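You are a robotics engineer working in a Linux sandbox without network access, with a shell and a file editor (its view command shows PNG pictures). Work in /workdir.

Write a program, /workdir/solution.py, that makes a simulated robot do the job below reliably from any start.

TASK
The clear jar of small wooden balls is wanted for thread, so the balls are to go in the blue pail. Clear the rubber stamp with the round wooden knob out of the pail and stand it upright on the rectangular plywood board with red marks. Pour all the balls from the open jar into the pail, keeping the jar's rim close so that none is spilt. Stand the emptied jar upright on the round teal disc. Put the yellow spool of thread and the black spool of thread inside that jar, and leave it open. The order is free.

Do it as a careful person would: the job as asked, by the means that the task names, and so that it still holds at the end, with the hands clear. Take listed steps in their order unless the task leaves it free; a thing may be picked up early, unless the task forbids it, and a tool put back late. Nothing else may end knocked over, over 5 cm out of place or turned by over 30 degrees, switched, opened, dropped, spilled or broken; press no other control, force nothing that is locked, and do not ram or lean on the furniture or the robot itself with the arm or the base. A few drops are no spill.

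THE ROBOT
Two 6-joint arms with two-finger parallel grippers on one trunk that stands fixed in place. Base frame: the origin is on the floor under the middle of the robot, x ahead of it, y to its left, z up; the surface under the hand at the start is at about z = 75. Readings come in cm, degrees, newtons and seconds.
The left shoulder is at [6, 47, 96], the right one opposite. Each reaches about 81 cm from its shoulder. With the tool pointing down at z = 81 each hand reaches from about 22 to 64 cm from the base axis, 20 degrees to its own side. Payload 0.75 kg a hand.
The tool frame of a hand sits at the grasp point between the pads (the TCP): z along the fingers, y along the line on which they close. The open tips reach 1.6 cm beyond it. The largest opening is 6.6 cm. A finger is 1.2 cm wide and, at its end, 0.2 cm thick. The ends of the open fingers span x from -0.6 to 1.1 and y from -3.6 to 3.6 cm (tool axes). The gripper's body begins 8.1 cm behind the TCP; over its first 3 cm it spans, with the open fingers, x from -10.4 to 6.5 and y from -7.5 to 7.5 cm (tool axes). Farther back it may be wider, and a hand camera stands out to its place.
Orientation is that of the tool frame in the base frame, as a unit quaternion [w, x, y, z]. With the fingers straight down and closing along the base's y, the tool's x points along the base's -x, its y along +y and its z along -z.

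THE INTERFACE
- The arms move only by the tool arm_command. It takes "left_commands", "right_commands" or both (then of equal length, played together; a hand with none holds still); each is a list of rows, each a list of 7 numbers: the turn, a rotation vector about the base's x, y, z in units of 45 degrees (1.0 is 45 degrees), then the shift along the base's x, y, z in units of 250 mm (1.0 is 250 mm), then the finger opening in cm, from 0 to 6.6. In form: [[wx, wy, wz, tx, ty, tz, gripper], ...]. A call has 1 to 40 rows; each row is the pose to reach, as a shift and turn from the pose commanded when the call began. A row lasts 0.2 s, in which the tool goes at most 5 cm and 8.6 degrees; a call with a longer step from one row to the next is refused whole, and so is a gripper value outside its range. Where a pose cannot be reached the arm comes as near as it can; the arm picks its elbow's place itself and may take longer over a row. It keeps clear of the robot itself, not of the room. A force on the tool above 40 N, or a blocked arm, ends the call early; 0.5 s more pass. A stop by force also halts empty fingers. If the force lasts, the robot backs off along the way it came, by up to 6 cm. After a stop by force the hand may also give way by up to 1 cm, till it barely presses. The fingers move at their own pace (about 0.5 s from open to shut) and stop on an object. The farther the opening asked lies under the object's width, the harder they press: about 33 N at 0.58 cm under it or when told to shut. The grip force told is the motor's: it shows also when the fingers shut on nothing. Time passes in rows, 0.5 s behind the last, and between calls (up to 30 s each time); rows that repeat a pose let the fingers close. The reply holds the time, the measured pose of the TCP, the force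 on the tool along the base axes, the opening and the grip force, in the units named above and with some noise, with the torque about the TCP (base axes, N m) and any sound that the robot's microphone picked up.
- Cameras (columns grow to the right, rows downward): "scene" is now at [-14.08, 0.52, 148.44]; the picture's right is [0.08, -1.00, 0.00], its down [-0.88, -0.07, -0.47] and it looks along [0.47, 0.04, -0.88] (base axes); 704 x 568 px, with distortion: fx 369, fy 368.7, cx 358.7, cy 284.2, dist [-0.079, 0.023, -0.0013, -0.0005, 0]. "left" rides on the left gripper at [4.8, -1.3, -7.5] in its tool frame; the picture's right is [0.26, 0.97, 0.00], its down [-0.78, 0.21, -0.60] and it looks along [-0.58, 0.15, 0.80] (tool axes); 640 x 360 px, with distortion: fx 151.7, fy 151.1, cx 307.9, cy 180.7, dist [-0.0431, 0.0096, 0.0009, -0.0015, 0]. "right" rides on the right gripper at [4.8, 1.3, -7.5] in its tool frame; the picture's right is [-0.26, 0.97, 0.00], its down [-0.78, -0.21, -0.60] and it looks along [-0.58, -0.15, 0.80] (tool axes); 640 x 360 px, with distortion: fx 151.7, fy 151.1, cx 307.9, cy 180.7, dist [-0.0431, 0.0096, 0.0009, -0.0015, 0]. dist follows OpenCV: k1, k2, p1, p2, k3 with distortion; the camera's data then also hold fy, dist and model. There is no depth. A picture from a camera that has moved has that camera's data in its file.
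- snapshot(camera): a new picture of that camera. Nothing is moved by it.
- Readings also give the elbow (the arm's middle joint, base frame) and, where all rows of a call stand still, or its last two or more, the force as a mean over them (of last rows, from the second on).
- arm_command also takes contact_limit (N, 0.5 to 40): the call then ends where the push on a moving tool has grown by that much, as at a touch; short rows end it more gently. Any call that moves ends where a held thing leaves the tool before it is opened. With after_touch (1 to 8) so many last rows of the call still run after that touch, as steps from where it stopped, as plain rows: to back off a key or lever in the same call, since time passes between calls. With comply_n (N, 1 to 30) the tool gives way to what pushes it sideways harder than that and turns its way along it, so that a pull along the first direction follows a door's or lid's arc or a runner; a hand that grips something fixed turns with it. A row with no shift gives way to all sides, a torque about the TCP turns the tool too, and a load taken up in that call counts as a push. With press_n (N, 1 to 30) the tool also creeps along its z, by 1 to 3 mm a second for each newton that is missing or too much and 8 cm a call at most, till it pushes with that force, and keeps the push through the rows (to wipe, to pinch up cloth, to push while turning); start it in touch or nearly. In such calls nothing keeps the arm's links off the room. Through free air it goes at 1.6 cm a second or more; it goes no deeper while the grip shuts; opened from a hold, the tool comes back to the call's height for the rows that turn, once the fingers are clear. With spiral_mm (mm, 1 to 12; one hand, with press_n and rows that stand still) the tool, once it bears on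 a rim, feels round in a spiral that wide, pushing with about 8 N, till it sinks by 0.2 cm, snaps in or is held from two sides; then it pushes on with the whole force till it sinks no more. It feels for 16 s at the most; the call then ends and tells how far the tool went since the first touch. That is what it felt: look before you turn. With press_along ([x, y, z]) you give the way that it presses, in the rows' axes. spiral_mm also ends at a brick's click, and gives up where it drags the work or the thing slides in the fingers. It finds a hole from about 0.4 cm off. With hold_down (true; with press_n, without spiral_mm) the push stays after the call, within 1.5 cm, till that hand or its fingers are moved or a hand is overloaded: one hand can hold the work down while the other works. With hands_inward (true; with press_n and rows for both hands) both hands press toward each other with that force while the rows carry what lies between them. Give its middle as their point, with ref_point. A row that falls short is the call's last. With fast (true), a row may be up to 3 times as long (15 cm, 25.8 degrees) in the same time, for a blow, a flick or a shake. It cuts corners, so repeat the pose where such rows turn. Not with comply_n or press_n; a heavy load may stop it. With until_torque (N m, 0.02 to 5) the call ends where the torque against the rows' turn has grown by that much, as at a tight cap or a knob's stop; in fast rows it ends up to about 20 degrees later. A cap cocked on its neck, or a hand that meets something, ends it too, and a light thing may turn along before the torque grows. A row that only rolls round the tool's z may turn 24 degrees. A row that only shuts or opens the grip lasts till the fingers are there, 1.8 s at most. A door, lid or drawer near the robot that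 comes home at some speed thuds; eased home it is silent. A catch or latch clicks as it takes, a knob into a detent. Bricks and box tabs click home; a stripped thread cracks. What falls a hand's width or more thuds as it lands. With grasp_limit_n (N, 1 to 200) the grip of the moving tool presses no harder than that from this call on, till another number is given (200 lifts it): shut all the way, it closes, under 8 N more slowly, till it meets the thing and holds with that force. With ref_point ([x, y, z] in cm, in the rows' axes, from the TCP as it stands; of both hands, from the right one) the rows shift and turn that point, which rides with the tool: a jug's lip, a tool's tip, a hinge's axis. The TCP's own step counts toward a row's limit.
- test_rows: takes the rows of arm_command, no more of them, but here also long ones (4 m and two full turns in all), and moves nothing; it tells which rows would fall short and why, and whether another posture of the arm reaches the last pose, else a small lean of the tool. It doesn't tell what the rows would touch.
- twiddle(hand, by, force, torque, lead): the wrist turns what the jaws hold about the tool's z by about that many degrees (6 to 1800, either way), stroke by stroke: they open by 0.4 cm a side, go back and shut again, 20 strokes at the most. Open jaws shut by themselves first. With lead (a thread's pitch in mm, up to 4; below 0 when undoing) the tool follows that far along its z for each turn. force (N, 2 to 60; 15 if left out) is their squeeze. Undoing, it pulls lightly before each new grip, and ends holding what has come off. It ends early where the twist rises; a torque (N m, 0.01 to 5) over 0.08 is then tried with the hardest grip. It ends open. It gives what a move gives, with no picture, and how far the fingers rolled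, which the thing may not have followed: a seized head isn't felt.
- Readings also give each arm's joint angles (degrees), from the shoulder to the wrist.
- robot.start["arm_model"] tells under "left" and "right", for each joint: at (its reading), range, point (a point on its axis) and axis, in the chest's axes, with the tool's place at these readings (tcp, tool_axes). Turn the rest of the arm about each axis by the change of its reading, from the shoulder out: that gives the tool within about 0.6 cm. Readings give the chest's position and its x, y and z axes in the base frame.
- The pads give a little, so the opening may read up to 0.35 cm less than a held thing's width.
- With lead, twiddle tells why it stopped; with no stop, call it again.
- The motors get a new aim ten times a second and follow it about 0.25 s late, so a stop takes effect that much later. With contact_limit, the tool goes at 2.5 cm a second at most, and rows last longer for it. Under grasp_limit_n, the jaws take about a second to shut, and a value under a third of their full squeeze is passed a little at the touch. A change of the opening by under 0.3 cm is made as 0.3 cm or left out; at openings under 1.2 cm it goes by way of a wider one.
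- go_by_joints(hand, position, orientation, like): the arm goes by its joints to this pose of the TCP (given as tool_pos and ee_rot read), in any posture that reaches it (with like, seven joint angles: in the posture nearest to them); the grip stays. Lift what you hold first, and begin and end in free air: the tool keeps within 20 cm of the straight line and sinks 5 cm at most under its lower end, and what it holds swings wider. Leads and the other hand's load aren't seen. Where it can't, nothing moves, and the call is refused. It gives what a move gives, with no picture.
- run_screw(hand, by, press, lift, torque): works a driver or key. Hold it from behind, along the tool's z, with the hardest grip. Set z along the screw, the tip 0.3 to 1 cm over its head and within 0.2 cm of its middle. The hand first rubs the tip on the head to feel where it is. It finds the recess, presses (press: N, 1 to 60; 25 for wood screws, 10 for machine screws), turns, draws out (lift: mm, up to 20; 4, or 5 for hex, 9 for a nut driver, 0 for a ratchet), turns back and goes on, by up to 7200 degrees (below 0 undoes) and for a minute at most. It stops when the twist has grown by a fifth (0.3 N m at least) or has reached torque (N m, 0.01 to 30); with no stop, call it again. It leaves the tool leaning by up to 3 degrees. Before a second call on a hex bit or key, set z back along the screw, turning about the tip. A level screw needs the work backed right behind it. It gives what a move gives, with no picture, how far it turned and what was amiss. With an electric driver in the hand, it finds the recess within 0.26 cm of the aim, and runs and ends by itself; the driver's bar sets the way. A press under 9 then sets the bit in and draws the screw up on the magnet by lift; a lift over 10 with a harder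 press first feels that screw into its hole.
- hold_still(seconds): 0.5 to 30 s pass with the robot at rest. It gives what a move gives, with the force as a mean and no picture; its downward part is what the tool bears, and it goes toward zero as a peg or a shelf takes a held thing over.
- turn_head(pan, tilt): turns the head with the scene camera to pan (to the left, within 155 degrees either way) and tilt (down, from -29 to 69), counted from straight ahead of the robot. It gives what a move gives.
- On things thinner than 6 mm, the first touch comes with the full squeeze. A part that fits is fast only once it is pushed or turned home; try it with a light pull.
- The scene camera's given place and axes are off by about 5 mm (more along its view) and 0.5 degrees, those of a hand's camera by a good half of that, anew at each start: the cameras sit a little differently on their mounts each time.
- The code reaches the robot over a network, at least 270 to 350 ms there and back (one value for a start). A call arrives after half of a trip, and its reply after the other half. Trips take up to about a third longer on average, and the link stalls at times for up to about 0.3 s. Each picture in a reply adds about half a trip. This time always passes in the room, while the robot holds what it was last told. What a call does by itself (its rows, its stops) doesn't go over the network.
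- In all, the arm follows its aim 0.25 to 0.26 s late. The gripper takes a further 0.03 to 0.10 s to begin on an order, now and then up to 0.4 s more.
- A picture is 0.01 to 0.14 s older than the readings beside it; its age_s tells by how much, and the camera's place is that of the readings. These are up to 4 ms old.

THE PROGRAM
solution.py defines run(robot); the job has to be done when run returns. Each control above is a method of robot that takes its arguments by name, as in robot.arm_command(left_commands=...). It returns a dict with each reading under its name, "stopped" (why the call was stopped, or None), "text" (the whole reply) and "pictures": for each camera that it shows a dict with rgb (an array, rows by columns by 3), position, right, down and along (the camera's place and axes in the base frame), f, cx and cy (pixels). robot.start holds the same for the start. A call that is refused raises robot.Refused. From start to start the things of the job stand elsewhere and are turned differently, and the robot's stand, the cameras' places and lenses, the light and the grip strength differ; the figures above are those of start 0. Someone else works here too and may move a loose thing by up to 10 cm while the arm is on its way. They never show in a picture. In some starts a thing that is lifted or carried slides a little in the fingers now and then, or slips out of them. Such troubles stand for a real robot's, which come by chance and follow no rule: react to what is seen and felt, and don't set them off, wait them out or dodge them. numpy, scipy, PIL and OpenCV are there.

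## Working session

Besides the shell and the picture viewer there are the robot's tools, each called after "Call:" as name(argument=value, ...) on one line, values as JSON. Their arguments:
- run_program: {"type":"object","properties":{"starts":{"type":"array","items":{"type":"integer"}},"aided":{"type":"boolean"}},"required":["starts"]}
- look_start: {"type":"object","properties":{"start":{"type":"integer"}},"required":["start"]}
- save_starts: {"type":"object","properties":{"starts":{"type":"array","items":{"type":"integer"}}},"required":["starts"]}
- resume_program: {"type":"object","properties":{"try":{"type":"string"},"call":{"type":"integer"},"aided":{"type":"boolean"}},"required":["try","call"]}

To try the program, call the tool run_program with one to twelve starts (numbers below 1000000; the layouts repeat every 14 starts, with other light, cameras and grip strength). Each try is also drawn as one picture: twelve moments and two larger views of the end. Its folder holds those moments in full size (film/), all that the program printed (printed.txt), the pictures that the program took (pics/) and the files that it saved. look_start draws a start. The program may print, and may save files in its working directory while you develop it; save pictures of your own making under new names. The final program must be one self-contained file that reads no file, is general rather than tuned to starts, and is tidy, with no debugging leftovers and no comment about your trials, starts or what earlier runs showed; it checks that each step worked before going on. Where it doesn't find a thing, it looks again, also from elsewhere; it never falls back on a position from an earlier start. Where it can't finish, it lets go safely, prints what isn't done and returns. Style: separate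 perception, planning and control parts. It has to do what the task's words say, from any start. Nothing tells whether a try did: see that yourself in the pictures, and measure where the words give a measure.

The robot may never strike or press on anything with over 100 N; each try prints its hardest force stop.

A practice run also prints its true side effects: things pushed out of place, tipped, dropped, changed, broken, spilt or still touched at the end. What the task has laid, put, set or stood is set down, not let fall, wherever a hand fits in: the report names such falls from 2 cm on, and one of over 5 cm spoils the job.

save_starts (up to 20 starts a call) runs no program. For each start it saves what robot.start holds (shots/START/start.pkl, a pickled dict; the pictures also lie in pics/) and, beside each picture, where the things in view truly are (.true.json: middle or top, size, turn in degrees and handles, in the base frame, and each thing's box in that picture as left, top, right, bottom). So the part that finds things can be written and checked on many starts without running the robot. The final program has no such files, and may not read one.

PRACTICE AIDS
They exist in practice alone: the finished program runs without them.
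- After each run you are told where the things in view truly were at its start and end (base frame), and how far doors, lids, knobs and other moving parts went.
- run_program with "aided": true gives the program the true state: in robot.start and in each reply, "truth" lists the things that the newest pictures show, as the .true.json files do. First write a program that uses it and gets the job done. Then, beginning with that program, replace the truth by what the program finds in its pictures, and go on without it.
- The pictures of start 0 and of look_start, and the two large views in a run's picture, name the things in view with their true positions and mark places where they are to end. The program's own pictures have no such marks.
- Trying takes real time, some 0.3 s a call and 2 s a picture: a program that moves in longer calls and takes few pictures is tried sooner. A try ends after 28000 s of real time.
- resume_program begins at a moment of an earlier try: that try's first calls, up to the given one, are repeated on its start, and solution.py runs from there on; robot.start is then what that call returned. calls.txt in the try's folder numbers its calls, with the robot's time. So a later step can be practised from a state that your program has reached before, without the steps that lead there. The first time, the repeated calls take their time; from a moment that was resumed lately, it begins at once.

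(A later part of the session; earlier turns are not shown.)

```bash
cd /workdir && cat src/c_planning.py
```

```text
# ======================================================================================
# Planning
# ======================================================================================

SHOULDERS = {"left": np.array([6.0, 47.0, 96.0]), "right": np.array([6.0, -47.0, 96.0])}
UPPER_ARM, UPPER_ARM_BEND, FOREARM, HAND_LENGTH = 30.59, np.radians(11.24), 30.0, 19.98
JOINT_RANGES = np.array([(-175, 175), (-104, 70), (34, 178), (-175, 175), (-105, 126), (-175, 175)])

# The wrist is bent one way to reach down and the other way to reach ahead.
DOWN, AHEAD = 1, -1

# The gap that the hand keeps on its way from place to place.
AMPLE = 2.5

# The back of the table holds tall things that are no part of the job.
CLUTTER_FROM, CLUTTER_TOP = 63.0, 93.0

# Roll and pitch of the tool while pouring; the dip keeps the gripper's body above the pail's rim.
TILTING = ((0, 5), (45, 15), (75, 25), (100, 30))
POURING = ((125, 30), (150, 25), (165, 14), (172, 2), (176, -10))
POUR_ROOM = 3.2


# Where a lying thing can be pinched, in its own frame, and the hand's turn from its axis there.
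PINCHES = {"stamp": [((0, 0, KNOB_HEIGHT), 0), ((0, 0, KNOB_HEIGHT), 180),
                     ((-0.3, 2.4, STAMP_BLOCK / 2), 90), ((-0.3, -2.4, STAMP_BLOCK / 2), -90)],
           **dict.fromkeys(SPOOLS, [((0, 0, SPOOL_HEIGHT / 2), 0), ((0, 0, SPOOL_HEIGHT / 2), 180)])}
PINCH_DEPTH, PINCH_OPENING = 0.9, 6.0


class Grip(namedtuple("Grip", "name wrist load")):
    """A way to hold a thing; load is the thing's frame in tool axes."""

    def at(self, thing):
        """The tool's pose when the thing has this frame."""
        return thing.carry(self.load.inverse())

    def outline(self):
        body = BODIES[self.name]
        return self.load.to_world(np.vstack([ring(body.radius, z) for z in np.linspace(0, body.height, 5)]))


def grips(name, wrist, pitches, height, depth):
    """Grips that put the point at this height on an upright thing's axis this far along the fingers."""
    return [Grip(name, wrist, pinching(height * UP, 0, pitch, depth).inverse()) for pitch in pitches]


def pinching(point, heading, pitch, depth):
    axes = tool_axes(heading, pitch)
    return Pose(point - axes @ [PAD_X, 0, depth], axes)


def tool_axes(heading, pitch, roll=0.0):
    """Fingers toward the heading, pitched below the level, closing sideways unless rolled."""
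    return (turn(np.radians(heading) * UP) @ turn([0, np.radians(90 + pitch), 0])
            @ turn(np.radians(roll) * UP))


def pitch_of(pose):
    return np.degrees(np.arctan2(-pose.R[2, 2], -pose.R[2, 0]))


def bearing(arm, place):
    offset = place - SHOULDERS[arm.hand]
    return np.degrees(np.arctan2(offset[1], offset[0]))


def hand_points(opening):
    """The outline of fingers, rail, camera bracket, hand camera and wrist, in tool axes."""
    return np.vstack([
        finger_points(opening, step=1.35),
        lattice([-1.8, 1.8], np.linspace(-7.5, 7.5, 11), [-8.1, -10.3]),
        lattice([-4.0, 2.8], np.linspace(-3, 3, 5), [-8.1, -10.3]),
        lattice(np.linspace(-10.6, -5.0, 5), np.linspace(-2.9, 2.9, 5), [-9.5]),
        lattice([-11.7], np.linspace(-2.9, 2.9, 5), [-11.0, -12.4, -13.7]),
        lattice([4.3, 6.5], np.linspace(-2.5, 2.5, 4), [-7.1, -9.3]),
        *[ring(3.5, z) for z in np.arange(-24.0, -11.0, 2.0)]])


def joint_angles(arm, wrist, pose):
    """The six joint angles for a tool pose; a pose out of reach gives the stretched arm."""
    pose = arm.as_read(pose)
    reach = pose.p - HAND_LENGTH * pose.R[:, 2] - SHOULDERS[arm.hand]
    length = np.clip(np.linalg.norm(reach), 1.0, UPPER_ARM + FOREARM - 0.01)
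    yaw, lean = np.arctan2(reach[1], reach[0]), np.arctan2(np.hypot(*reach[:2]), reach[2])
    upper = lean - np.arccos((UPPER_ARM ** 2 + length ** 2 - FOREARM ** 2) / (2 * UPPER_ARM * length))
    fore = lean + np.arccos((FOREARM ** 2 + length ** 2 - UPPER_ARM ** 2) / (2 * FOREARM * length))
    rest = (turn(yaw * UP) @ turn([0, fore, 0])).T @ pose.R
    side = 1 if arm.hand == "right" else -1
    return np.degrees([side * yaw, upper - UPPER_ARM_BEND, fore - upper + UPPER_ARM_BEND,
                       side * np.arctan2(wrist * rest[1, 2], wrist * rest[0, 2]),
                       wrist * np.arccos(np.clip(rest[2, 2], -1, 1)),
                       side * np.arctan2(wrist * rest[2, 1], -wrist * rest[2, 0])])


def steps(poses, length=3.0, angle=6.0):
    """The way through these poses in short steps, without the first pose."""
    path = []
    for start, end in zip(poses, poses[1:]):
        count = int(np.ceil(max(np.linalg.norm(end.p - start.p) / length, 1e-3,
                                np.degrees(np.linalg.norm(turn_of(end.R @ start.R.T))) / angle)))
        path += [start.blend(end, (k + 1) / count) for k in range(count)]
    return path


def ease(arm, wrist, path):
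    """Degrees that the joints keep from their limits, from a straight wrist and from a flip."""
    angles = np.array([joint_angles(arm, wrist, pose) for pose in path])
    return min((angles - JOINT_RANGES[:, 0]).min(), (JOINT_RANGES[:, 1] - angles).min(),
               np.abs(angles[:, 4]).min() - 12, 60 - np.abs(np.diff(angles, axis=0)).max(initial=0))


def room(outline, path, things):
    """The least gap along a path between points that ride on the tool and the things."""
    points = np.array([pose.to_world(outline) for pose in path])
    gap = min(points[..., 2].min() - TABLE,
              np.maximum(CLUTTER_FROM - points[..., 0], points[..., 2] - CLUTTER_TOP).min())
    for name, foot in things.items():
        out, up = np.linalg.norm((points - foot)[..., :2], axis=-1), points[..., 2] - foot[2]
        if name == "pail":
            side = np.sign([[flat_distance(pose.p, foot) - PAIL_RADIUS] for pose in path])
            off = side * (out - np.interp(up, [0, PAIL_HEIGHT], [PAIL_FOOT_RADIUS, PAIL_RADIUS]))
            gap = min(gap, np.where(up < PAIL_HEIGHT, off, np.hypot(off, up - PAIL_HEIGHT)).min())
        elif name in BODIES:
            gap = min(gap, np.hypot(np.maximum(out - BODIES[name].radius, 0),
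                                    np.maximum(up - BODIES[name].height, 0)).min())
    return gap


def without(things, *names):
    return {name: place for name, place in things.items() if name not in names}


def retreat_from(pose):
    """The pose straight above from which the hand is free to turn, even out of the pail."""
    return Pose(at_height(pose.p, max(pose.p[2] + 5, RIM - 3)), pose.R)


def merit_of(arm, wrist, outline, path, things, least):
    """How well a path suits the arm and the room around it; below zero it is too tight."""
    gap = room(outline, path, things)
    spare = ease(arm, wrist, path) if gap >= least else -1
    return 1 + min(gap, 2.0) + min(spare, 8) / 16 + min(spare, 24) / 60 if spare >= 0 else -1.0


def best_reach(arm, grip, place, opening, things):
    """Merit and frame of the best heading for the grip on a thing that stands at this place."""
    outline, options = hand_points(opening), []
    for swing in range(-140, 141, 10):
        thing = standing(place, bearing(arm, place) + swing)
        pose = grip.at(thing)
        back = [pose.shifted(-8 * pose.R[:, 2])] if grip.wrist == AHEAD else []
        path = [*back, pose, *steps([pose, retreat_from(pose)])]
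        options.append((merit_of(arm, grip.wrist, outline, path, things, 0.4) - abs(swing) / 150, thing))
    return max(options, key=lambda option: option[0])


def plan_reach(arm, grip, place, opening, things):
    merit, thing = best_reach(arm, grip, place, opening, things)
    if merit < 0:
        raise Setback(f"there is no room for the hand with the {label(grip.name)}")
    return thing


def choose_grip(arm, candidates, opening, *sites):
    """The grip that suits all sites (place, things around it); earlier candidates are preferred."""
    scores = [min(best_reach(arm, grip, place, opening, things)[0] for place, things in sites)
              - 0.15 * rank for rank, grip in enumerate(candidates)]
    return candidates[int(np.argmax(scores))]


def plan_route(arm, wrist, outline, start, goal, things):
    """Up, across at the lowest height that clears everything, and down; None if there is no way.

    Up there the fingers are raised as far as the joints need it. Failing that, the way is a slope.
    """
    steepest, (low, high) = max(pitch_of(start), pitch_of(goal)), sorted([start.p[2], goal.p[2]])
    at_ends = ease(arm, wrist, [start]), ease(arm, wrist, [goal])
    for needed in np.minimum([6.0, 0.5], min(at_ends) - 0.5):
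        for height in np.r_[high + np.arange(0, 32, 2), np.arange(high - 3, low - 3, -3)]:
            for pitch in steepest - np.arange(0, 42, 3):
                across = [Pose(at_height(end.p, max(height, end.p[2])),
                               tool_axes(heading_of(end), min(pitch_of(end), pitch))) for end in (start, goal)]
                if room(outline, across[:1] + steps(across), things) < AMPLE:
                    break
                if ease(arm, wrist, steps([start, *across, goal])) >= needed:
                    return across + [goal]
    return None


def low_hand_points():
    """The hand without its fingertips, which come close to the support of a lying thing."""
    points = hand_points(PINCH_OPENING)
    return points[points[:, 2] < TIP - 2]


def plan_righting(arm, name, place, heading, things):
    """For a thing that lies here: a grip, the frame to take it in and the frame to stand it in, or None."""
    height, options = BODIES[name].height - BODIES[name].flank, []
    for grip, spin in zip(grips(name, DOWN, (40, 135), height, PINCH_DEPTH), (0, 180)):
        thing = tipped(name, place, heading).carry(standing(np.zeros(3), spin))
        goal = standing(place, heading + spin)
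        start, end = grip.at(thing), grip.at(goal)
        path = [start, *steps([start, retreat_from(start), retreat_from(end), end])]
        options.append((merit_of(arm, DOWN, low_hand_points(), path, things, 1.2), (grip, thing, goal)))
    merit, plan = max(options, key=lambda option: option[0])
    return plan if merit > 2.5 else None


def plan_pinch(arm, name, thing, things):
    """A grip from above on a thing that has tipped over; the closing fingers draw it to their middle."""
    outline, options = low_hand_points(), []
    for site, swing in PINCHES[name]:
        for skew, pitch, aside in lattice((0, -15, 15, -30, 30), (90, 80, 70, 64, 58, 52), (0, -0.5, 0.5, -1, 1)):
            pose = pinching(thing.to_world(site), heading_of(thing) + swing + skew, pitch, PINCH_DEPTH)
            pose = pose.shifted(aside * pose.R[:, 1])
            merit = merit_of(arm, DOWN, outline, [pose, *steps([pose, retreat_from(pose)])], things, -0.3)
            options.append((merit - abs(skew) / 100 - abs(aside) / 4, pose))
    merit, pose = max(options, key=lambda option: option[0])
    if merit < 0:
        raise Setback(f"the {label(name)} lies where the hand cannot take it")
    return Grip(name, DOWN, pose.inverse().carry(thing))


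def plan_relaying(arm, name, thing, free_places, things):
    """A grip, and the frames to take and to lay a tipped thing in, so that it can then be stood up."""
    grip = plan_pinch(arm, name, thing, things)
    outline = np.vstack([hand_points(PINCH_OPENING), grip.outline()])
    for place in sorted(free_places, key=lambda place: abs(flat_distance(place, SHOULDERS[arm.hand]) - 36)):
        for heading in bearing(arm, place) + np.array([90, -90, 70, -70, 110, -110]):
            goal = tipped(name, place, heading)
            end = grip.at(goal)
            if (all(plan_righting(arm, name, place, heading + skew, things) for skew in (0, -15, 15))
                    and merit_of(arm, DOWN, low_hand_points(), [end, retreat_from(end)], things, 1.2) > 2.5
                    and plan_route(arm, DOWN, outline, retreat_from(grip.at(thing)), retreat_from(end), things)):
                return grip, thing, goal
    raise Setback(f"there is no free place to stand the {label(name)} up")


def plan_view(arm, point, heading, steepest, distance):
    """A tool pose whose camera sees a point just clear of the fingers, as steeply as the arm allows."""
    for pitch in range(steepest, 40, -4):
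        axes = tool_axes(heading, pitch)
        pose = Pose(point - axes @ (arm.mount.p + [0, 0, distance]), axes)
        if ease(arm, DOWN, [pose]) > 12:
            break
    return pose


def plan_pour(arm, grip, pail):
    """Tool poses that turn the jar over, its lip as near the pail's middle and rim as the hand allows.

    Till the balls are about to roll, the whole hand stays above the rim.
    """
    mouth = grip.load.to_world(ring(MOUTH_RADIUS, JAR_HEIGHT, 24))
    outline = np.vstack([hand_points(2 * JAR_RADIUS), grip.outline()])
    lips = sorted(lattice(np.arange(-5.0, -1.9, 0.5), [0], RIM + np.arange(1, 18, 0.5)),
                  key=lambda lip: lip[2] - lip[0])

    def pouring(roll, pitch, above):
        axes = tool_axes(0, pitch, roll)
        lowest = min(mouth @ axes.T, key=lambda point: point[2])
        for lip in lips:
            pose = Pose(lip - lowest, axes)
            if room(outline, [pose], {"pail": TABLE * UP}) >= POUR_ROOM:
                break
        return pose.shifted(above * max(RIM + POUR_ROOM - pose.to_world(outline)[:, 2].min(), 0) * UP)

    local = ([pouring(*turns, True) for turns in TILTING] + [pouring(*turns, False) for turns in POURING])
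    options = []
    for swing in range(-50, 51, 10):
        frame = Pose(at_height(pail, 0), turn(np.radians(bearing(arm, pail) + swing) * UP))
        poses = [frame.carry(pose) for pose in local]
        options.append((min(ease(arm, AHEAD, poses[:1] + steps(poses)), 12) - abs(swing) / 20, poses))
    score, poses = max(options, key=lambda option: option[0])
    if score < -2:
        raise Setback("the arm cannot turn the jar over the pail")
    return poses[:len(TILTING)], poses[len(TILTING):]
```

```bash
cd /workdir && cat src/d_control.py
```

```text
# ======================================================================================
# Control
# ======================================================================================

PARKING = {DOWN: (24.0, 112.0, 88.0), AHEAD: (38.0, 102.0, 5.0)}  # ahead of shoulder, height, pitch


class Arm:
    """One arm with its hand camera. Its pose is the motors' reading, corrected by that camera."""

    def __init__(self, robot, hand):
        self.robot, self.hand = robot, hand
        self.opening, self.held = OPEN, None
        self.held_width, self.taken_at, self.slid = 0.0, None, False
        self.error, self.located_at = np.zeros(6), None
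        self.update(robot.start)
        view = View(robot.start["pictures"][hand])
        self.stated_mount = self.mount = self.read.inverse().carry(view.pose)
        self.mount_fit, self.table = 0.5, None
        self.calibrate(view)

    def update(self, reply):
        w, x, y, z = reply[f"{self.hand}_ee_rot"]
        self.read = Pose(np.array(reply[f"{self.hand}_tool_pos"], float),
                         Rotation.from_quat([x, y, z, w]).as_matrix())
        self.joints = np.array(reply[f"{self.hand}_joint angles"], float)
        self.width = reply[f"{self.hand}_gripper_width"]
        self.squeeze = reply[f"{self.hand}_gripper_force"]

    def corrected(self, error):
        return Pose(self.read.p + error[3:], turn(error[:3]) @ self.read.R)

    def as_read(self, pose):
        return Pose(pose.p - self.error[3:], turn(self.error[:3]).T @ pose.R)

    @property
    def pose(self):
        return self.corrected(self.error)

    @property
    def wrist(self):
        return DOWN if self.joints[5] > 0 else AHEAD

    def outline(self):
        points = hand_points(self.width)
        return np.vstack([points, self.held.outline()]) if self.held else points

    def load(self):
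        """The frame of the thing in the hand."""
        return self.pose.carry(self.held.load)

    def calibrate(self, view):
        """Keep the best fit of the camera's mount to the open fingertips."""
        if self.width > OPEN - 0.1 and self.mount_fit < 0.9:
            shift, fit = find_camera_mount(view, self.read)
            if fit > self.mount_fit:
                self.mount, self.mount_fit = self.stated_mount.shifted(shift), fit

    def look(self, survey=None):
        """A picture from the hand; with a survey, the hand also finds its own pose in it."""
        view = View(self.robot.snapshot(camera=self.hand)["pictures"][self.hand])
        self.read = view.pose.carry(self.stated_mount.inverse())
        self.calibrate(view)
        view.pose = self.pose.carry(self.mount)
        for side in (1, -1):
            finger = finger_points(self.width, length=7.0)
            finger = np.vstack([finger[finger[:, 1] * side > 0],
                                lattice([-4.0], side * (self.width / 2 + np.array([0.4, 7.0])), [-8.0])])
            view.hide(self.pose.to_world(finger))
        if survey is not None:
            self.locate(view, survey)
        if self.table is None:
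            self.table = table_colour(view)
        view.table = self.table
        return view

    def locate(self, view, survey):
        """Update the pose correction, trusting the old one the less the more the joints have turned."""
        change = 90.0 if self.located_at is None else np.abs(self.joints - self.located_at).max()
        spread = np.repeat([np.radians(min(0.5 + change / 24, 4.0)), min(0.15 + change / 120, 0.9)], 3)
        error = locate_hand(view, survey, lambda e: self.corrected(e).carry(self.mount), self.error, spread)
        if error is not None:
            self.error, self.located_at = error, self.joints
            view.pose = self.pose.carry(self.mount)

    def level(self, view, point, height):
        """Correct the hand's height by a point that it sees and whose true height is known."""
        self.error[5] += np.clip(height - point[2], -1.6, 1.6)
        view.pose = self.pose.carry(self.mount)
        return at_height(point, height)

    def command(self, rows, **options):
        reply = self.robot.arm_command(**{f"{self.hand}_commands": rows}, **options)
        self.update(reply)
        self.check_hold()
        if reply["stopped"]:
            raise Setback(f"the {self.hand} hand was stopped ({reply['stopped']})")

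    def check_hold(self):
        """Notice by the fingers' opening and squeeze that the held thing has slid or is gone."""
        if not self.held or (abs(self.width - self.held_width) < 0.35 and self.squeeze > 5):
            return
        self.update(self.robot.hold_still(seconds=0.5))
        name = self.held.name
        if self.width < 1.0:
            self.held = None
            raise Slip(name, at_height(self.pose.p, TABLE))
        if abs(self.width - self.held_width) >= 0.35 and not self.slid:
            self.held_width, self.slid = self.width, True
            raise Setback(f"the {label(name)} has slid in the fingers")

    def row(self, pose):
        """The row that takes the hand from where it is to the pose."""
        rotation = turn_of(self.as_read(pose).R @ self.read.R.T)
        return [*map(float, np.degrees(rotation) / 45), *map(float, (pose.p - self.pose.p) / 25),
                float(self.opening)]

    def move(self, *poses, pace=1.0):
        poses = list(poses)
        while poses:
            path = []
            while poses and len(path) < 22:
                start = path[-1] if path else self.pose
                leg = steps([start, poses[0]], 3.5 * pace, 6.0 * pace)
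                if len(path) + len(leg) <= 22:
                    poses.pop(0)
                path = (path + leg)[:22]
            self.command([self.row(pose) for pose in path])
            if np.linalg.norm(path[-1].p - self.pose.p) > 4.5:
                raise Setback(f"the {self.hand} hand falls short of its way")

    def settle(self, pose, tolerance=0.2, pace=0.5):
        """Move to the pose, then make up for what the soft joints leave undone."""
        for _ in range(5):
            if np.linalg.norm(pose.p - self.pose.p) < tolerance:
                return
            self.move(pose, pace=pace)
        if np.linalg.norm(pose.p - self.pose.p) > tolerance + 0.6:
            raise Setback(f"the {self.hand} hand does not get to its place")

    def travel(self, goal, things):
        route = plan_route(self, self.wrist, self.outline(), self.pose, goal, things)
        if route is None:
            raise Setback(f"there is no free way for the {self.hand} hand")
        self.move(*route)

    def parking(self, wrist):
        ahead, height, pitch = PARKING[wrist]
        return Pose(at_height(SHOULDERS[self.hand] + [ahead, 0, 0], height), tool_axes(0, pitch))

    def park(self, things):
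        """Go out of the head camera's sight of the table."""
        if np.linalg.norm(self.pose.p - self.parking(self.wrist).p) > 6:
            self.travel(self.parking(self.wrist), things)

    def bend_wrist(self, wrist, things):
        """Change over to the other posture of the wrist, away from the things."""
        if self.wrist != wrist:
            self.park(things)
            like = np.insert(joint_angles(self, wrist, self.parking(wrist)), 2, 0.0)
            goal = self.as_read(self.parking(wrist))
            quaternion = np.roll(Rotation.from_matrix(goal.R).as_quat(), 1)
            self.update(self.robot.go_by_joints(hand=self.hand, position=goal.p.tolist(),
                                              orientation=quaternion.tolist(), like=like.tolist()))

    def set_opening(self, opening):
        self.opening = min(opening, OPEN)
        self.command([self.row(self.pose)] * 2)

    def grasp(self, grip, thing, widths):
        """Shut the fingers on the thing; their opening must then lie between the two widths."""
        before = self.opening
        self.set_opening(0.0)
        if not widths[0] < self.width < widths[1]:
            self.set_opening(before)
            raise Setback(f"the fingers did not take the {label(grip.name)}")
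        load = self.pose.inverse().carry(thing)
        self.held = grip._replace(load=load.shifted((grip.load.p - load.p) * [0, 1, 0]))
        self.held_width, self.taken_at, self.slid = self.width, self.pose, False

    def release(self, opening):
        self.held = None
        self.set_opening(opening)

    def sink(self, pose, start):
        """Go down from this far above the pose in small steps; True if something holds the hand up."""
        self.settle(pose.shifted((start + 1.8) * UP), 0.5)
        self.move(pose.shifted(start * UP), pace=0.5)
        behind = 0.0
        while behind < 0.6 and self.pose.p[2] > pose.p[2] + 0.1:
            height = self.pose.p[2]
            step = min(0.35, height - pose.p[2])
            self.move(Pose(at_height(pose.p, height - step), pose.R))
            behind = max(behind + step - 1.3 * (height - self.pose.p[2]), 0.0)
        return behind >= 0.6

    def set_down(self, pose, early=1.8):
        """Lower the held thing till it bears on its support, at most this much above the pose, and let go."""
        if not self.sink(pose.shifted(-2 * UP), early + 2):
            raise Setback(f"the {label(self.held.name)} finds nothing to stand on")
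        if self.pose.p[2] > pose.p[2] + early + 0.2:
            raise Setback(f"the {label(self.held.name)} meets something on its way down")
        thing = self.load()
        self.release(OPEN)
        self.withdraw()
        return thing

    def put_back(self, things):
        """Set the held thing down where it was taken."""
        if flat_distance(self.pose.p, self.taken_at.p) > 3:
            self.travel(self.taken_at.shifted(7 * UP), without(things, self.held.name))
        return self.set_down(self.taken_at, 3.5 if self.slid else 1.8)

    def withdraw(self):
        """Take the fingers off the thing between them, or lift what they hold."""
        pose = self.pose
        if self.wrist == DOWN:
            self.move(retreat_from(pose), pace=0.5)
        else:
            self.move(pose.shifted(5 * UP if self.held else -6 * pose.R[:, 2]), pace=0.5)
```

```bash
cd /workdir && cat src/e_job.py
```

```text
# ======================================================================================
# The job
# ======================================================================================

STAMP_GRIPS = grips("stamp", DOWN, (81, 76, 70, 62), KNOB_HEIGHT, PINCH_DEPTH)
JAR_GRIPS = grips("jar", AHEAD, (30, 35, 40), 4.7, -0.5)
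SPOOL_PITCHES, SPOOL_OVERLAP = (90, 82, 74, 66, 58), 0.9
STAMP_OPENING, SPOOL_OPENING = 5.4, 4.8

# The fingertips stay this far above the jar's rim: in its mouth they have no room to open.
ABOVE_MOUTH = 0.15

# How far off the middle the stamp may stand on the board, and the jar on the disc.
ON_BOARD, ON_DISC = 2.2, 1.8

GOALS = {"stamp": "standing the stamp on the board", "balls": "pouring the balls into the pail",
         "jar": "standing the jar on the disc",
         **{name: f"putting the {label(name)} in the jar" for name in SPOOLS}}
ATTEMPTS = 8


class Job:
    def __init__(self, robot):
        self.robot = robot
        self.arms = self.left, self.right = Arm(robot, "left"), Arm(robot, "right")
        self.things, self.seen, self.done = {}, {}, set()
        self.survey = None
        robot.turn_head(pan=0, tilt=50)

    # Looking.

    def head_view(self):
        view = View(self.robot.snapshot(camera="scene")["pictures"]["scene"])
        view.table = table_colour(view) if self.survey is None else self.survey.table
        return view

    def find(self, name, view):
        """The frame of a thing in this view, which is also noted; None if it does not show."""
        if name in SPOOLS:
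            thing = self.find_loose_spool(name, view)
        else:
            if name == "jar" and "balls" in self.done:
                place = find_clear_jar(view, self.things["jar"], 12.0)
            else:
                place = {"pail": find_pail, "board": find_board, "disc": find_disc, "jar": find_full_jar}[name](view)
            thing = None if place is None else standing(place)
        if thing is not None:
            self.seen[name] = thing
            self.things[name] = place_of(name, thing) if name in SPOOLS else thing.p
            if name == "jar" and "balls" in self.done:
                self.done |= {spool for spool in SPOOLS if thread_area(view, thing.p, spool) > 0.5}
                note("thread", [thread_area(view, thing.p, spool) for spool in SPOOLS])
        return thing

    def find_loose_spool(self, name, view):
        foot = find_spool(view, name)
        thing = standing(foot) if foot is not None else find_lying_spool(view, name, WORK_ZONE)
        if thing is None or ("jar" in self.seen and flat_distance(thing.p, self.things["jar"]) < 4.2):
            return None
        return thing

    def look_around(self):
        """Survey the table with both hands out of the way, and strike off what no longer holds."""
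        for arm in self.arms:
            arm.park(self.things)
        self.survey, self.seen = self.head_view(), {}
        held = {arm.held.name for arm in self.arms if arm.held}
        for name in ("pail", "board", "disc", "jar", *SPOOLS):
            if name in SPOOLS and name in self.done:
                self.things.pop(name, None)
            elif name not in held:
                self.find(name, self.survey)
        if "stamp" in self.done and flat_distance(self.things["stamp"], self.things["board"]) > ON_BOARD + 1:
            self.done.remove("stamp")
        self.done.discard("jar")
        if "balls" in self.done and "jar" not in held:
            if flat_distance(self.need("jar").p, self.things["disc"]) < ON_DISC:
                self.things["jar"][2] = TABLE + DISC_HEIGHT
                self.done.add("jar")
        note("things", {k: v[:2].round(1).tolist() for k, v in self.things.items()}, "unseen", set(self.things) - set(self.seen), sorted(self.done))

    def need(self, name):
        """The frame of a thing; if the survey does not show it, a hand looks from several places."""
        if name not in self.seen:
            arm = self.left if self.right.held or (name == "board" and not self.left.held) else self.right
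            arm.bend_wrist(DOWN, self.things)
            for y in (-34, -16, 2):
                spot = np.array([42.0, y if arm is self.right else -y, TABLE])
                arm.travel(plan_view(arm, spot, bearing(arm, spot), 58, 38), self.things)
                if self.find(name, arm.look(self.survey)) is not None:
                    break
            arm.park(self.things)
        if name not in self.seen:
            raise Setback(f"the {label(name)} is not to be seen")
        return self.seen[name]

    def check_unmoved(self, name):
        before = self.things[name]
        if self.find(name, self.head_view()) is None or flat_distance(before, self.things[name]) > 1.2:
            raise Setback(f"the {name} is no longer where it was")

    def pail_under(self, arm, view):
        """The pail's foot as the hand above it sees it."""
        rim = find_rim(view, self.things["pail"], 6.0)
        note("rim", rim, view.score, self.things["pail"])
        if rim is None or flat_distance(rim, self.things["pail"]) > 5.5:
            raise Setback("the pail is no longer where it was")
        return arm.level(view, rim, RIM) - PAIL_HEIGHT * UP

    def support(self, place):
        """The place at the height of what lies under it."""
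        for name, radius, height in (("pail", PAIL_FOOT_RADIUS, PAIL_FLOOR), ("disc", DISC_RADIUS, DISC_HEIGHT),
                                     ("board", BOARD_WIDTH / 2, BOARD_HEIGHT)):
            if name in self.things and flat_distance(place, self.things[name]) < radius:
                return at_height(place, TABLE + height)
        return at_height(place, TABLE)

    def sight(self, arm, view, name, near, reach, upright=False):
        """The frame of the stamp or a spool as a hand sees it from above; None if it is not there."""
        if name == "stamp":
            thing = find_stamp(view, near, reach)
        elif upright:
            flange = find_flange(view, near + SPOOL_HEIGHT * UP, reach)
            thing = flange and standing(ranged(view, flange) - SPOOL_HEIGHT * UP)
        else:
            thing = find_lying_spool(view, name, around(near, reach), 1.4)
        note("sight", name, view.score, thing and (place_of(name, thing), round(heading_of(thing)), round(np.degrees(np.arccos(min(thing.R[2, 2], 1))))))
        if thing is None:
            return None
        place = place_of(name, thing)
        self.things[name] = arm.level(view, place, self.support(place)[2])
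        return thing.shifted(self.things[name] - place)

    # Taking things from above.

    def take(self, arm, grip, thing, opening, heights):
        """Close in on a thing from above, looking again at each height, then pinch and lift it."""
        name, place = grip.name, place_of(grip.name, thing)
        arm.opening = opening
        if flat_distance(arm.pose.p, grip.at(thing).p) > 12 or abs(turn_of(arm.pose.R.T @ grip.at(thing).R)).max() > 0.3:
            arm.travel(grip.at(thing).shifted((heights[0] + 2) * UP), self.things)
        for height, reach, survey in zip(heights, (2.5, 1.5), (self.survey if name in SPOOLS else None, None)):
            arm.settle(grip.at(thing).shifted(height * UP), 0.5)
            seen = self.sight(arm, arm.look(survey), name, place, reach, is_upright(thing))
            if seen is None or is_upright(seen) != is_upright(thing):
                raise Setback(f"the {label(name)} is no longer where it was")
            thing, place = thing.shifted(self.things[name] - place), self.things[name]
        arm.settle(grip.at(thing))
        arm.grasp(grip, thing, (2.0 if is_upright(thing) else 1.2, 3.5))
        del self.things[name]
        arm.withdraw()

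    def raise_up(self, arm, name, thing):
        """Stand a tipped thing up, or first lay it where there is room for that."""
        others, place = without(self.things, name), place_of(name, thing)
        plan = abs(thing.R[2, 2]) < 0.1 and plan_righting(arm, name, place, heading_of(thing), others)
        if not plan:
            corners = np.array(list(self.things.values()))
            zone = np.column_stack([corners.min(0) - [0, 8, 0], corners.max(0) + [0, 8, 0]])[:2]
            plan = plan_relaying(arm, name, thing, find_free_places(self.survey, zone), others)
        grip, thing, goal = plan
        note("raise", place_of(name, goal), is_upright(goal), heading_of(grip.at(thing)) - bearing(arm, place), pitch_of(grip.at(thing)), grip.load.inverse().p)
        self.take(arm, grip, thing, PINCH_OPENING, (8.0, 3.2))
        arm.travel(retreat_from(arm.held.at(goal)), self.things)
        arm.set_down(arm.held.at(goal))
        self.things[name] = place_of(name, goal)

    # The stamp.

    def clear_stamp(self):
        arm = self.left
        self.need("pail")
        self.need("board")
        if not arm.held:
            stamp = self.seek_stamp()
            if not is_upright(stamp):
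                self.raise_up(arm, "stamp", stamp)
                return
            others = without(self.things, "stamp")
            grip = choose_grip(arm, STAMP_GRIPS, STAMP_OPENING, (stamp.p, others))
            self.take(arm, grip, plan_reach(arm, grip, stamp.p, STAMP_OPENING, others), STAMP_OPENING, (9.0, 3.2))
        self.stand_stamp()

    def seek_stamp(self):
        """Look for the stamp where it was last, in the pail, on the board and then round about."""
        arm, pail = self.left, self.things["pail"]
        last = self.things.get("stamp", pail)
        places = [pail if flat_distance(last, pail) < PAIL_RADIUS else last]
        for place in (pail, self.things["board"], *(last + ring(12.0, count=6))):
            if min(flat_distance(place, other) for other in places) > 6:
                places.append(place)
        arm.opening = OPEN
        for place in places:
            pose = plan_view(arm, at_height(place, TABLE + KNOB_HEIGHT), bearing(arm, place), 72, 28)
            if plan_route(arm, DOWN, arm.outline(), arm.pose, pose, self.things) and ease(arm, DOWN, [pose]) > 0:
                arm.travel(pose, self.things)
                view = arm.look(self.survey)
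                if place is pail:
                    place = self.things["pail"] = self.pail_under(arm, view)
                stamp = self.sight(arm, view, "stamp", self.support(place), 7.0)
                if stamp is not None:
                    return stamp
        raise Setback("the stamp is not to be seen")

    def stand_stamp(self):
        arm = self.left
        goal = plan_reach(arm, arm.held, self.things["board"], OPEN, self.things)
        arm.travel(arm.held.at(goal).shifted(11 * UP + 1.5 * goal.R[:, 0]), self.things)
        board = find_board(arm.look(self.survey), around(goal.p, 3))
        note("board", board, goal.p)
        if board is None:
            self.check_unmoved("board")
            board = goal.p
        self.things["stamp"] = at_height(arm.set_down(arm.held.at(Pose(board, goal.R))).p, board[2])
        stamp = self.sight(arm, arm.look(), "stamp", self.things["stamp"], 5.0)
        if stamp is None or not is_upright(stamp) or flat_distance(stamp.p, board) > ON_BOARD:
            raise Setback("the stamp does not stand on the board")
        self.things["stamp"] = goal.p + stamp.p - board
        self.done.add("stamp")

    # The jar.

    def empty_jar(self):
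        self.need("pail")
        self.need("disc")
        if not self.right.held:
            self.take_jar(self.support(self.need("jar").p))
        if "balls" not in self.done:
            self.pour()
        self.stand_jar()

    def take_jar(self, foot):
        arm, others = self.right, without(self.things, "jar")
        grip = choose_grip(arm, JAR_GRIPS, OPEN, (foot, others), (self.things["disc"], others))
        jar = plan_reach(arm, grip, foot, OPEN, others)
        back = -grip.at(jar).R[:, 2]
        arm.opening = OPEN
        arm.bend_wrist(AHEAD, self.things)
        arm.travel(grip.at(jar).shifted(10 * back + 3 * UP), self.things)
        for reach, survey, distance in ((3.5, self.survey, 7.0), (2.0, None, 3.8), (1.5, None, 2.6)):
            view = arm.look(survey)
            foot = find_clear_jar(view, jar.p, reach)
            note("jar", foot, view.score)
            if foot is None:
                raise Setback("the jar is no longer where it was")
            jar = Pose(foot, jar.R)
            arm.settle(grip.at(jar).shifted(distance * back), distance / 20)
        arm.settle(grip.at(jar))
        arm.grasp(grip, jar, (2 * JAR_RADIUS - 0.8, 2 * JAR_RADIUS + 0.4))
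        del self.things["jar"]
        arm.withdraw()

    def pour(self):
        arm = self.right
        tilting, pouring = plan_pour(arm, arm.held, self.things["pail"])
        arm.travel(tilting[0], self.things)
        try:
            arm.move(*tilting[1:])
            shift = self.pail_under(arm, arm.look()) - self.things["pail"]
            self.tip_out([pose.shifted(shift) for pose in pouring])
        finally:
            if arm.held:
                arm.move(*[pose.shifted(2 * UP) for pose in tilting[::-1]])

    def tip_out(self, poses):
        """Turn the jar over till it is empty; balls that lodge at its shoulder are shaken out."""
        arm = self.right
        arm.move(poses[0], pace=0.7)
        arm.move(*poses[1:-1], pace=0.5)
        for _ in range(4):
            arm.move(poses[-2], poses[-3].shifted(2 * UP), pace=0.5)
            left = ball_area(arm.look(), arm.load())
            note("balls", left)
            if left < 0.12:
                self.done.add("balls")
                break
            arm.move(*poses[-2:], pace=0.5)
            arm.move(*[Pose(poses[-1].p, poses[-1].R @ turn(roll * UP)) for roll in (-0.2, 0.0) * 3])
        arm.move(*[pose.shifted(2 * UP) for pose in poses[1::-1]])
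        if "balls" not in self.done:
            raise Setback("balls stay in the jar")

    def stand_jar(self):
        arm = self.right
        goal = plan_reach(arm, arm.held, self.things["disc"], OPEN, self.things)
        pose = arm.held.at(goal)
        arm.travel(pose.shifted(-9 * pose.R[:, 2] + 2 * UP), self.things)
        disc = find_disc(arm.look(self.survey), around(goal.p, 3))
        note("disc", disc, goal.p)
        self.check_unmoved("disc")
        if disc is not None:
            pose = pose.shifted((disc - goal.p) / 2)
        arm.move(pose.shifted(5.5 * UP))
        arm.set_down(pose)
        self.things["jar"] = goal.p.copy()

    # The spools.

    def stow(self, name):
        arm = self.right
        arm.bend_wrist(DOWN, self.things)
        if not arm.held:
            spool = self.need(name)
            if not is_upright(spool):
                self.raise_up(arm, name, spool)
                return
            others = without(self.things, name)
            candidates = grips(name, DOWN, SPOOL_PITCHES, SPOOL_HEIGHT, TIP - SPOOL_OVERLAP)
            grip = choose_grip(arm, candidates, SPOOL_OPENING, (spool.p, others),
                               (self.things["jar"] + 6 * UP, without(others, "jar")))
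            self.take(arm, grip, plan_reach(arm, grip, spool.p, SPOOL_OPENING, others), SPOOL_OPENING, (8.0, 2.3))
        self.put_in_jar()

    def look_at_jar(self, near, reach):
        arm = self.right
        view = arm.look(self.survey)
        view.hide(arm.pose.to_world(arm.held.outline()))
        jar = find_clear_jar(view, near, reach)
        note("jar", jar, view.score, near)
        if jar is None:
            raise Setback("the jar is no longer where it was")
        return jar

    def put_in_jar(self):
        arm, grip, jar = self.right, self.right.held, self.things["jar"]
        heading = heading_of(plan_reach(arm, grip, jar + 6 * UP, 3.5, without(self.things, "jar")))
        arm.travel(plan_view(arm, jar + 4 * UP, heading, 70, 21), self.things)
        jar = self.look_at_jar(jar, 3.0)
        arm.settle(grip.at(standing(jar + (JAR_HEIGHT + 2.0) * UP, heading)), 0.6)
        jar = self.look_at_jar(jar, 1.0)
        pose = grip.at(standing(jar + (JAR_HEIGHT + 0.6) * UP, heading))
        arm.settle(pose, 0.25)
        tips = pose.to_world([PAD_X, 0, TIP])[2]
        rests = arm.sink(pose.shifted((jar[2] + JAR_HEIGHT + ABOVE_MOUTH - tips) * UP), 1.5)
        note("rests", rests, arm.pose.p)
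        arm.release(arm.width + 0.6)
        if not rests:
            arm.set_opening(2.0)
        arm.withdraw()

    # Carrying on till all is done.

    def next_step(self):
        """What to do next, as the name of the thing and the task; None when all is done."""
        if "stamp" not in self.done:
            return "stamp", self.clear_stamp
        if "jar" not in self.done:
            return "jar", self.empty_jar
        left = [name for name in SPOOLS if name not in self.done]
        if left:
            name = self.right.held.name if self.right.held else min(left, key=lambda name: self.tries[name] // 4)
            return name, lambda: self.stow(name)
        return None

    def work(self):
        self.tries = dict.fromkeys(GOALS, 0)
        for _ in range(3 * ATTEMPTS):
            try:
                self.look_around()
                step = self.next_step()
                if step is None or self.tries[step[0]] >= ATTEMPTS:
                    return
                name, task = step
                self.tries[name] += 1
                self.lay_down(lambda arm: arm.held.name != name)
                task()
            except (Setback, self.robot.Refused) as setback:
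                self.recover(setback)

    def lay_down(self, condition):
        """Put back what a hand holds, if the condition applies to that hand."""
        for arm in self.arms:
            if arm.held and condition(arm):
                name = arm.held.name
                self.things[name] = self.support(place_of(name, arm.put_back(self.things)))

    def recover(self, setback):
        """Note what went wrong, put back what is badly held and get the hands clear."""
        for _ in range(3):
            print(f"Setback: {setback}.")
            if isinstance(setback, Slip):
                self.things[setback.name] = self.support(setback.place)
            try:
                self.lay_down(lambda arm: arm.slid or not is_upright(arm.taken_at.carry(arm.held.load)))
                for arm in self.arms:
                    if arm.pose.p[2] < RIM - 4:
                        arm.withdraw()
                return
            except (Setback, self.robot.Refused) as another:
                setback = another

    def finish(self):
        """Let go of everything, take the hands away and tell what is not done."""
        for _ in range(3):
            try:
                self.lay_down(lambda arm: True)
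                for arm in self.arms:
                    arm.park(self.things)
                break
            except (Setback, self.robot.Refused) as setback:
                self.recover(setback)
        undone = [text for name, text in GOALS.items() if name not in self.done]
        print("Not done: " + "; ".join(undone) + "." if undone else "The job is done.")


def run(robot):
    job = Job(robot)
    job.work()
    job.finish()
```

```bash
cd /workdir && cat dev/build.sh dev/tail.py dev/fake.py dev/t_scene.py dev/pp.py; ls runs | tail -30; ls dev
```

```text
#!/bin/bash
cd /workdir
if [ "$1" = final ]; then cat src/[a-e]_*.py > solution.py; else cat src/[a-e]_*.py dev/tail.py $1 > solution.py; fi
python3 -m py_compile solution.py && wc -l solution.py


# ---- development only ----
import pickle as _pickle, time as _time, traceback as _tb, sys as _sys
np.set_printoptions(suppress=True, linewidth=220, precision=2)
_LOG, _VIEWS = [], []
_TRACE = open("trace.txt", "w")
_print = print
def _trace(*a): _print(*a, file=_TRACE, flush=True)
def print(*a, **k): _trace(*a); _print(*a)
def note(*a): _trace("   .", *a)
def _caller():
    f = _sys._getframe(2); names = []
    while f:
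        n = f.f_code.co_name
        if f.f_code.co_filename == _caller.__code__.co_filename and not n.startswith(("_", "<")) and n not in ("run", "call", "command", "move"): names.append(n)
        f = f.f_back
    return "/".join(names[::-1][-3:])
class _Rec:
    def __init__(s, robot): s._r = robot; s.start = robot.start; s.Refused = robot.Refused; s.n = 0
    def __getattr__(s, name):
        fn = getattr(s._r, name)
        def call(**kw):
            rep = fn(**kw); s.n += 1
            _LOG.append((name, kw, rep, _caller()))
            if name == "snapshot": _trace(f"#{s.n} {_caller()} snapshot {kw['camera']}")
            else:
                h = kw.get("hand") or ("left" if "left_commands" in kw else "right")
                rows = kw.get(h + "_commands")
                last = f"{len(rows)} rows d{np.array(rows[-1][3:6])*25} g{rows[-1][6]:.1f}" if rows else name
                extra = [k for k in rep if "out of reach" in k] + ([rep["stopped"]] if rep["stopped"] else []) + [f"{k}={rep[k]}" for k in rep if "sound" in k or "hear" in k]
                _trace(f"#{s.n} t{rep['t']:.0f} {_caller()} {h[0]} {last} -> {np.array(rep[h+'_tool_pos'])} F{np.array(rep[h+'_force']).round(0)} w{rep[h+'_gripper_width']}", *extra)
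            return rep
        return call
_look = Arm.look
def _dbg_look(self, *a, **k):
    old = self.error.copy()
    v = _look(self, *a, **k)
    if hasattr(v, "matches") or (a and a[0] is not None): note("located", np.degrees(self.error[:3]), self.error[3:], "matches", getattr(v, "matches", None), "" if (old != self.error).any() else "FAILED")
    _VIEWS.append(dict(n=self.robot.n, hand=self.hand, pose=tuple(v.pose), tool=tuple(self.pose), table=v.table, width=self.width, hidden=np.packbits(v.hidden), error=self.error.copy(), held=None if not self.held else tuple(self.held)))
    return v
Arm.look = _dbg_look
_run = run
def run(robot):
    t0 = _time.time()
    try:
        _run(_Rec(robot))
    except Exception:
        print(_tb.format_exc()[-900:])
    finally:
        start = {k: v for k, v in robot.start.items()}
        slim = [(n, kw, {k: ({c: {a: b for a, b in p.items() if a != "rgb"} for c, p in v.items()} if k == "pictures" else v) for k, v in rep.items()}, c) for n, kw, rep, c in _LOG]
        _pickle.dump(dict(start=start, log=slim, views=_VIEWS), open("log.pkl", "wb"))
        print("calls", len(_LOG), "real %.0f s" % (_time.time() - t0), "cpu %.0f s" % _time.process_time())

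import sys; sys.path.insert(0,'/workdir/dev')
from rec import *
class Fake:
    def __init__(s,g,hand,error=None):
        s.g=g; s.hand=hand; s.error=np.zeros(6) if error is None else error
        s.mount=g['Pose'](np.array([4.8,1.3 if hand=='right' else -1.3,-7.5]),np.eye(3))
    def as_read(s,pose): return s.g['Pose'](pose.p-s.error[3:],s.g['turn'](s.error[:3]).T@pose.R)
import json,pickle,sys,time,collections
exec(open('src/a_common.py').read()+open('src/b_perception.py').read())
np.set_printoptions(suppress=True,linewidth=200,precision=2)
E=collections.defaultdict(list);S=collections.defaultdict(list);TT=collections.defaultdict(float)
N=int(sys.argv[1]) if len(sys.argv)>1 else 60
for s in range(N):
    st=pickle.load(open(f'shots/{s}/start.pkl','rb')); T=json.load(open(f'shots/{s}/pics/000_scene.true.json'))['things']
    v=View(st['pictures']['scene']); v.table=table_colour(v)
    e0=None
    for n,tn,f in [('disc','teal wooden round',find_disc),('pail','slop pail',find_pail),('board','plywood offcut',find_board),('jar','craft ball jar',find_full_jar),('yellow','thread spool',lambda v:find_spool(v,'yellow')),('black','thread spool',lambda v:find_spool(v,'black'))]:
        t=time.time(); p=f(v); TT[n]+=time.time()-t; S[n].append(v.score)
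        if p is None: print(s,n,'None',v.score); continue
        e=min([(p-t['centre'])[:2] for t in T if t['name']==tn],key=np.linalg.norm)
        if e0 is None: e0=e
        elif np.linalg.norm(e-e0)>1.2: print(s,n,'off',e-e0,v.score)
        E[n].append(e if n=='disc' else e-e0)
for n in E: print(n,'mean',np.mean(E[n],0),'sd',np.std(E[n],0),'max',np.abs(E[n]).max(0),'score',np.percentile(S[n],[0,10,50,100]),'t %.2f'%(TT[n]/N))
# pp.py scale cols [crop] run:n ...
import sys; sys.path.insert(0,'/workdir/dev')
from rec import *
import subprocess
crop=[a for a in sys.argv[3:] if ',' in a]; runs={}; fs=[]
for a in sys.argv[3:]:
    if ':' in a:
        r,ns=a.split(':'); 
        if r not in runs: runs[r]=Run('/workdir/runs/'+r.replace('s','_start'),{})
        fs+=[runs[r].files[int(n)]+(':'+crop[0] if crop else '') for n in ns.split('+')]
subprocess.run(['python3','/workdir/dev/mont.py','/tmp/m.png',sys.argv[1],sys.argv[2]]+fs)
002_start0
003_start0
004_start9
007_start2
008_start1
008_start3
008_start4
008_start5
009_start0
009_start3
009_start5
009_start6
009_start7
009_start8
010_start10
010_start11
010_start12
010_start13
010_start14
010_start15
010_start16
010_start17
010_start18
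010_start19
010_start20
010_start21
build.sh
fake.py
geo.py
mont.py
pics.py
pp.py
probe_lib.py
rec.py
reg.py
t_hand.py
t_plan.py
t_scene.py
tail.py
```

```bash
cd /workdir && cat dev/rec.py dev/t_plan.py; python3 dev/t_scene.py 28 2>&1 | tail -20
```

```text
import pickle,glob,os,re,sys,json
import numpy as np
def load_src(g,files=('a_common.py','b_perception.py','c_planning.py','d_control.py')):
    exec(''.join(open('/workdir/src/'+f).read() for f in files),g)
class Run:
    def __init__(s,path,g):
        s.g=g; s.path=path; s.d=pickle.load(open(path+'/log.pkl','rb'))
        files=sorted(f for f in glob.glob(path+'/pics/*.png') if not os.path.basename(f).startswith('000'))
        snaps=[i+1 for i,l in enumerate(s.d['log']) if l[0]=='snapshot']
        s.files=dict(zip(snaps,files)); s.views={v['n']:v for v in s.d['views']}
    def caller(s,n): return s.d['log'][n-1][3]
    def view(s,n):
        import cv2
        g=s.g; name,kw,rep,c=s.d['log'][n-1]; pic=dict(rep['pictures'][kw['camera']]); pic['rgb']=cv2.imread(s.files[n])[...,::-1].copy()
        v=g['View'](pic); v.file=s.files[n]
        if n in s.views:
            r=s.views[n]; v.pose=g['Pose'](*r['pose']); v.tool=g['Pose'](*r['tool']); v.table=r['table']; v.width=r['width']; v.held=r['held']; v.error=r['error']
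            v.hidden=np.unpackbits(r['hidden']).reshape(v.hidden.shape)
        else: v.table=g['table_colour'](v)
        return v
    def find(s,pat): return [n for n in s.files if re.search(pat,s.caller(n))]
import json,pickle,sys,time,collections
exec(''.join(open('src/'+f).read() for f in ('a_common.py','b_perception.py','c_planning.py')))
np.set_printoptions(suppress=True,linewidth=200,precision=1)
def layout(s):
    T=json.load(open(f'shots/{s}/pics/000_scene.true.json'))['things']; th={}
    sp=['yellow','black']
    for t in T:
        n={'slop pail':'pail','plywood offcut':'board','teal wooden round':'disc','craft ball jar':'jar'}.get(t['name'])
        if t['name']=='thread spool': n=sp.pop(0)
        if n: th[n]=at_height(t['centre'],TABLE+{'board':.6,'disc':.5}.get(n,0))
    return th
def desc(hand,g,pose,op,th,place):
    return 'pitch %d swing %4.0f room %.1f q %s'%(g.pitch,heading_of(pose)-bearing(hand,place),room(hand_points(op),[pose],th),joint_angles(hand,g.wrist,pose).round(0))
if __name__=='__main__':
  for s in range(14):
    th=layout(s); t=time.time(); print('==',s,{k:v[:2] for k,v in th.items()})
    st=th['pail']+PAIL_FLOOR*UP
    g=choose_grip('left',grips('stamp',DOWN,(81,74,67,60),KNOB_HEIGHT,0.8),5,(st,th),(th['board'],th))
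    for pl in (st,th['board']): print(' stamp',desc('left',g,plan_reach('left',g,pl,5,th),5,th,pl))
    o=without(th,'jar')
    g=choose_grip('right',grips('jar',AHEAD,(30,35,40,45),4.5,-0.7),OPEN,(th['jar'],o),(th['disc'],o))
    for pl in (th['jar'],th['disc']): print(' jar  ',desc('right',g,plan_reach('right',g,pl,OPEN,o),OPEN,o,pl))
    P=plan_pour('right',g,o); out=np.vstack([hand_points(5.8),g.outline()]); mouth=g.load().to_world(ring(MOUTH_RADIUS,8,24))
    print(' pour swing %.0f ease %.0f room %.1f'%(heading_of(P[0])-bearing('right',th['pail']),ease('right',AHEAD,steps(P)),room(out,steps(P),o)),'lip',np.array([p.to_world(mouth)[:,2].min()-RIM for p in P]),'tilt',np.degrees([np.arccos((p.R@g.load().R)[2,2]) for p in P]).round(0))
    if s==0:
        for p in P: print(joint_angles('right',AHEAD,p).round(0))
    a=plan_reach('right',g,th['jar'],OPEN,o).shifted(3*UP); b=plan_reach('right',g,th['disc'],OPEN,o).shifted(3*UP)
    for x,y in((a,P[0]),(P[0],b)):
        r=plan_route('right',AHEAD,out,x,y,o); print('  route z %.1f pitch %.0f %.0f ease %.0f room %.1f'%(r[0].p[2],pitch_of(r[0]),pitch_of(r[1]),ease('right',AHEAD,steps([x]+r)),room(out,steps([x]+r),o)))
    th['jar']=th['disc']
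    for n in ('yellow','black'):
        drop=th['jar']+3.4*UP
        g=choose_grip('right',grips(n,DOWN,(90,82,74,66,58),SPOOL_HEIGHT,TIP-0.7),4.4,(th[n],without(th,n)),(drop,without(th,n,'jar')))
        print(' ',n,desc('right',g,plan_reach('right',g,th[n],4.4,without(th,n)),4.4,without(th,n),th[n]),'|',desc('right',g,plan_reach('right',g,drop,3,without(th,n,'jar')),3,without(th,n,'jar'),drop))
    print(' t %.1f'%(time.time()-t))
1 jar off [-1.25  0.03] 0.6491287764260254
4 jar off [-1.26  0.61] 0.6513548128793744
5 jar off [-1.03  0.62] 0.7357330053697799
15 jar off [-0.94  0.79] 0.6428353486885215
19 jar off [-1.14  0.8 ] 0.670272861206104
disc mean [0.27 0.11] sd [0.55 0.54] max [1.85 1.19] score [0.83 0.88 0.93 0.96] t 0.07
pail mean [ 0.18 -0.1 ] sd [0.15 0.2 ] max [0.51 0.59] score [0.94 0.95 0.97 0.99] t 0.05
board mean [-0.02  0.11] sd [0.27 0.23] max [0.55 0.7 ] score [0.53 0.54 0.6  0.62] t 0.08
jar mean [-0.6   0.27] sd [0.39 0.32] max [1.26 0.8 ] score [0.64 0.66 0.75 0.84] t 0.20
yellow mean [-0.17  0.01] sd [0.08 0.06] max [0.35 0.13] score [0.7  0.72 0.77 0.88] t 0.12
black mean [-0.16  0.02] sd [0.09 0.09] max [0.39 0.19] score [0.72 0.8  0.86 0.92] t 0.12
```

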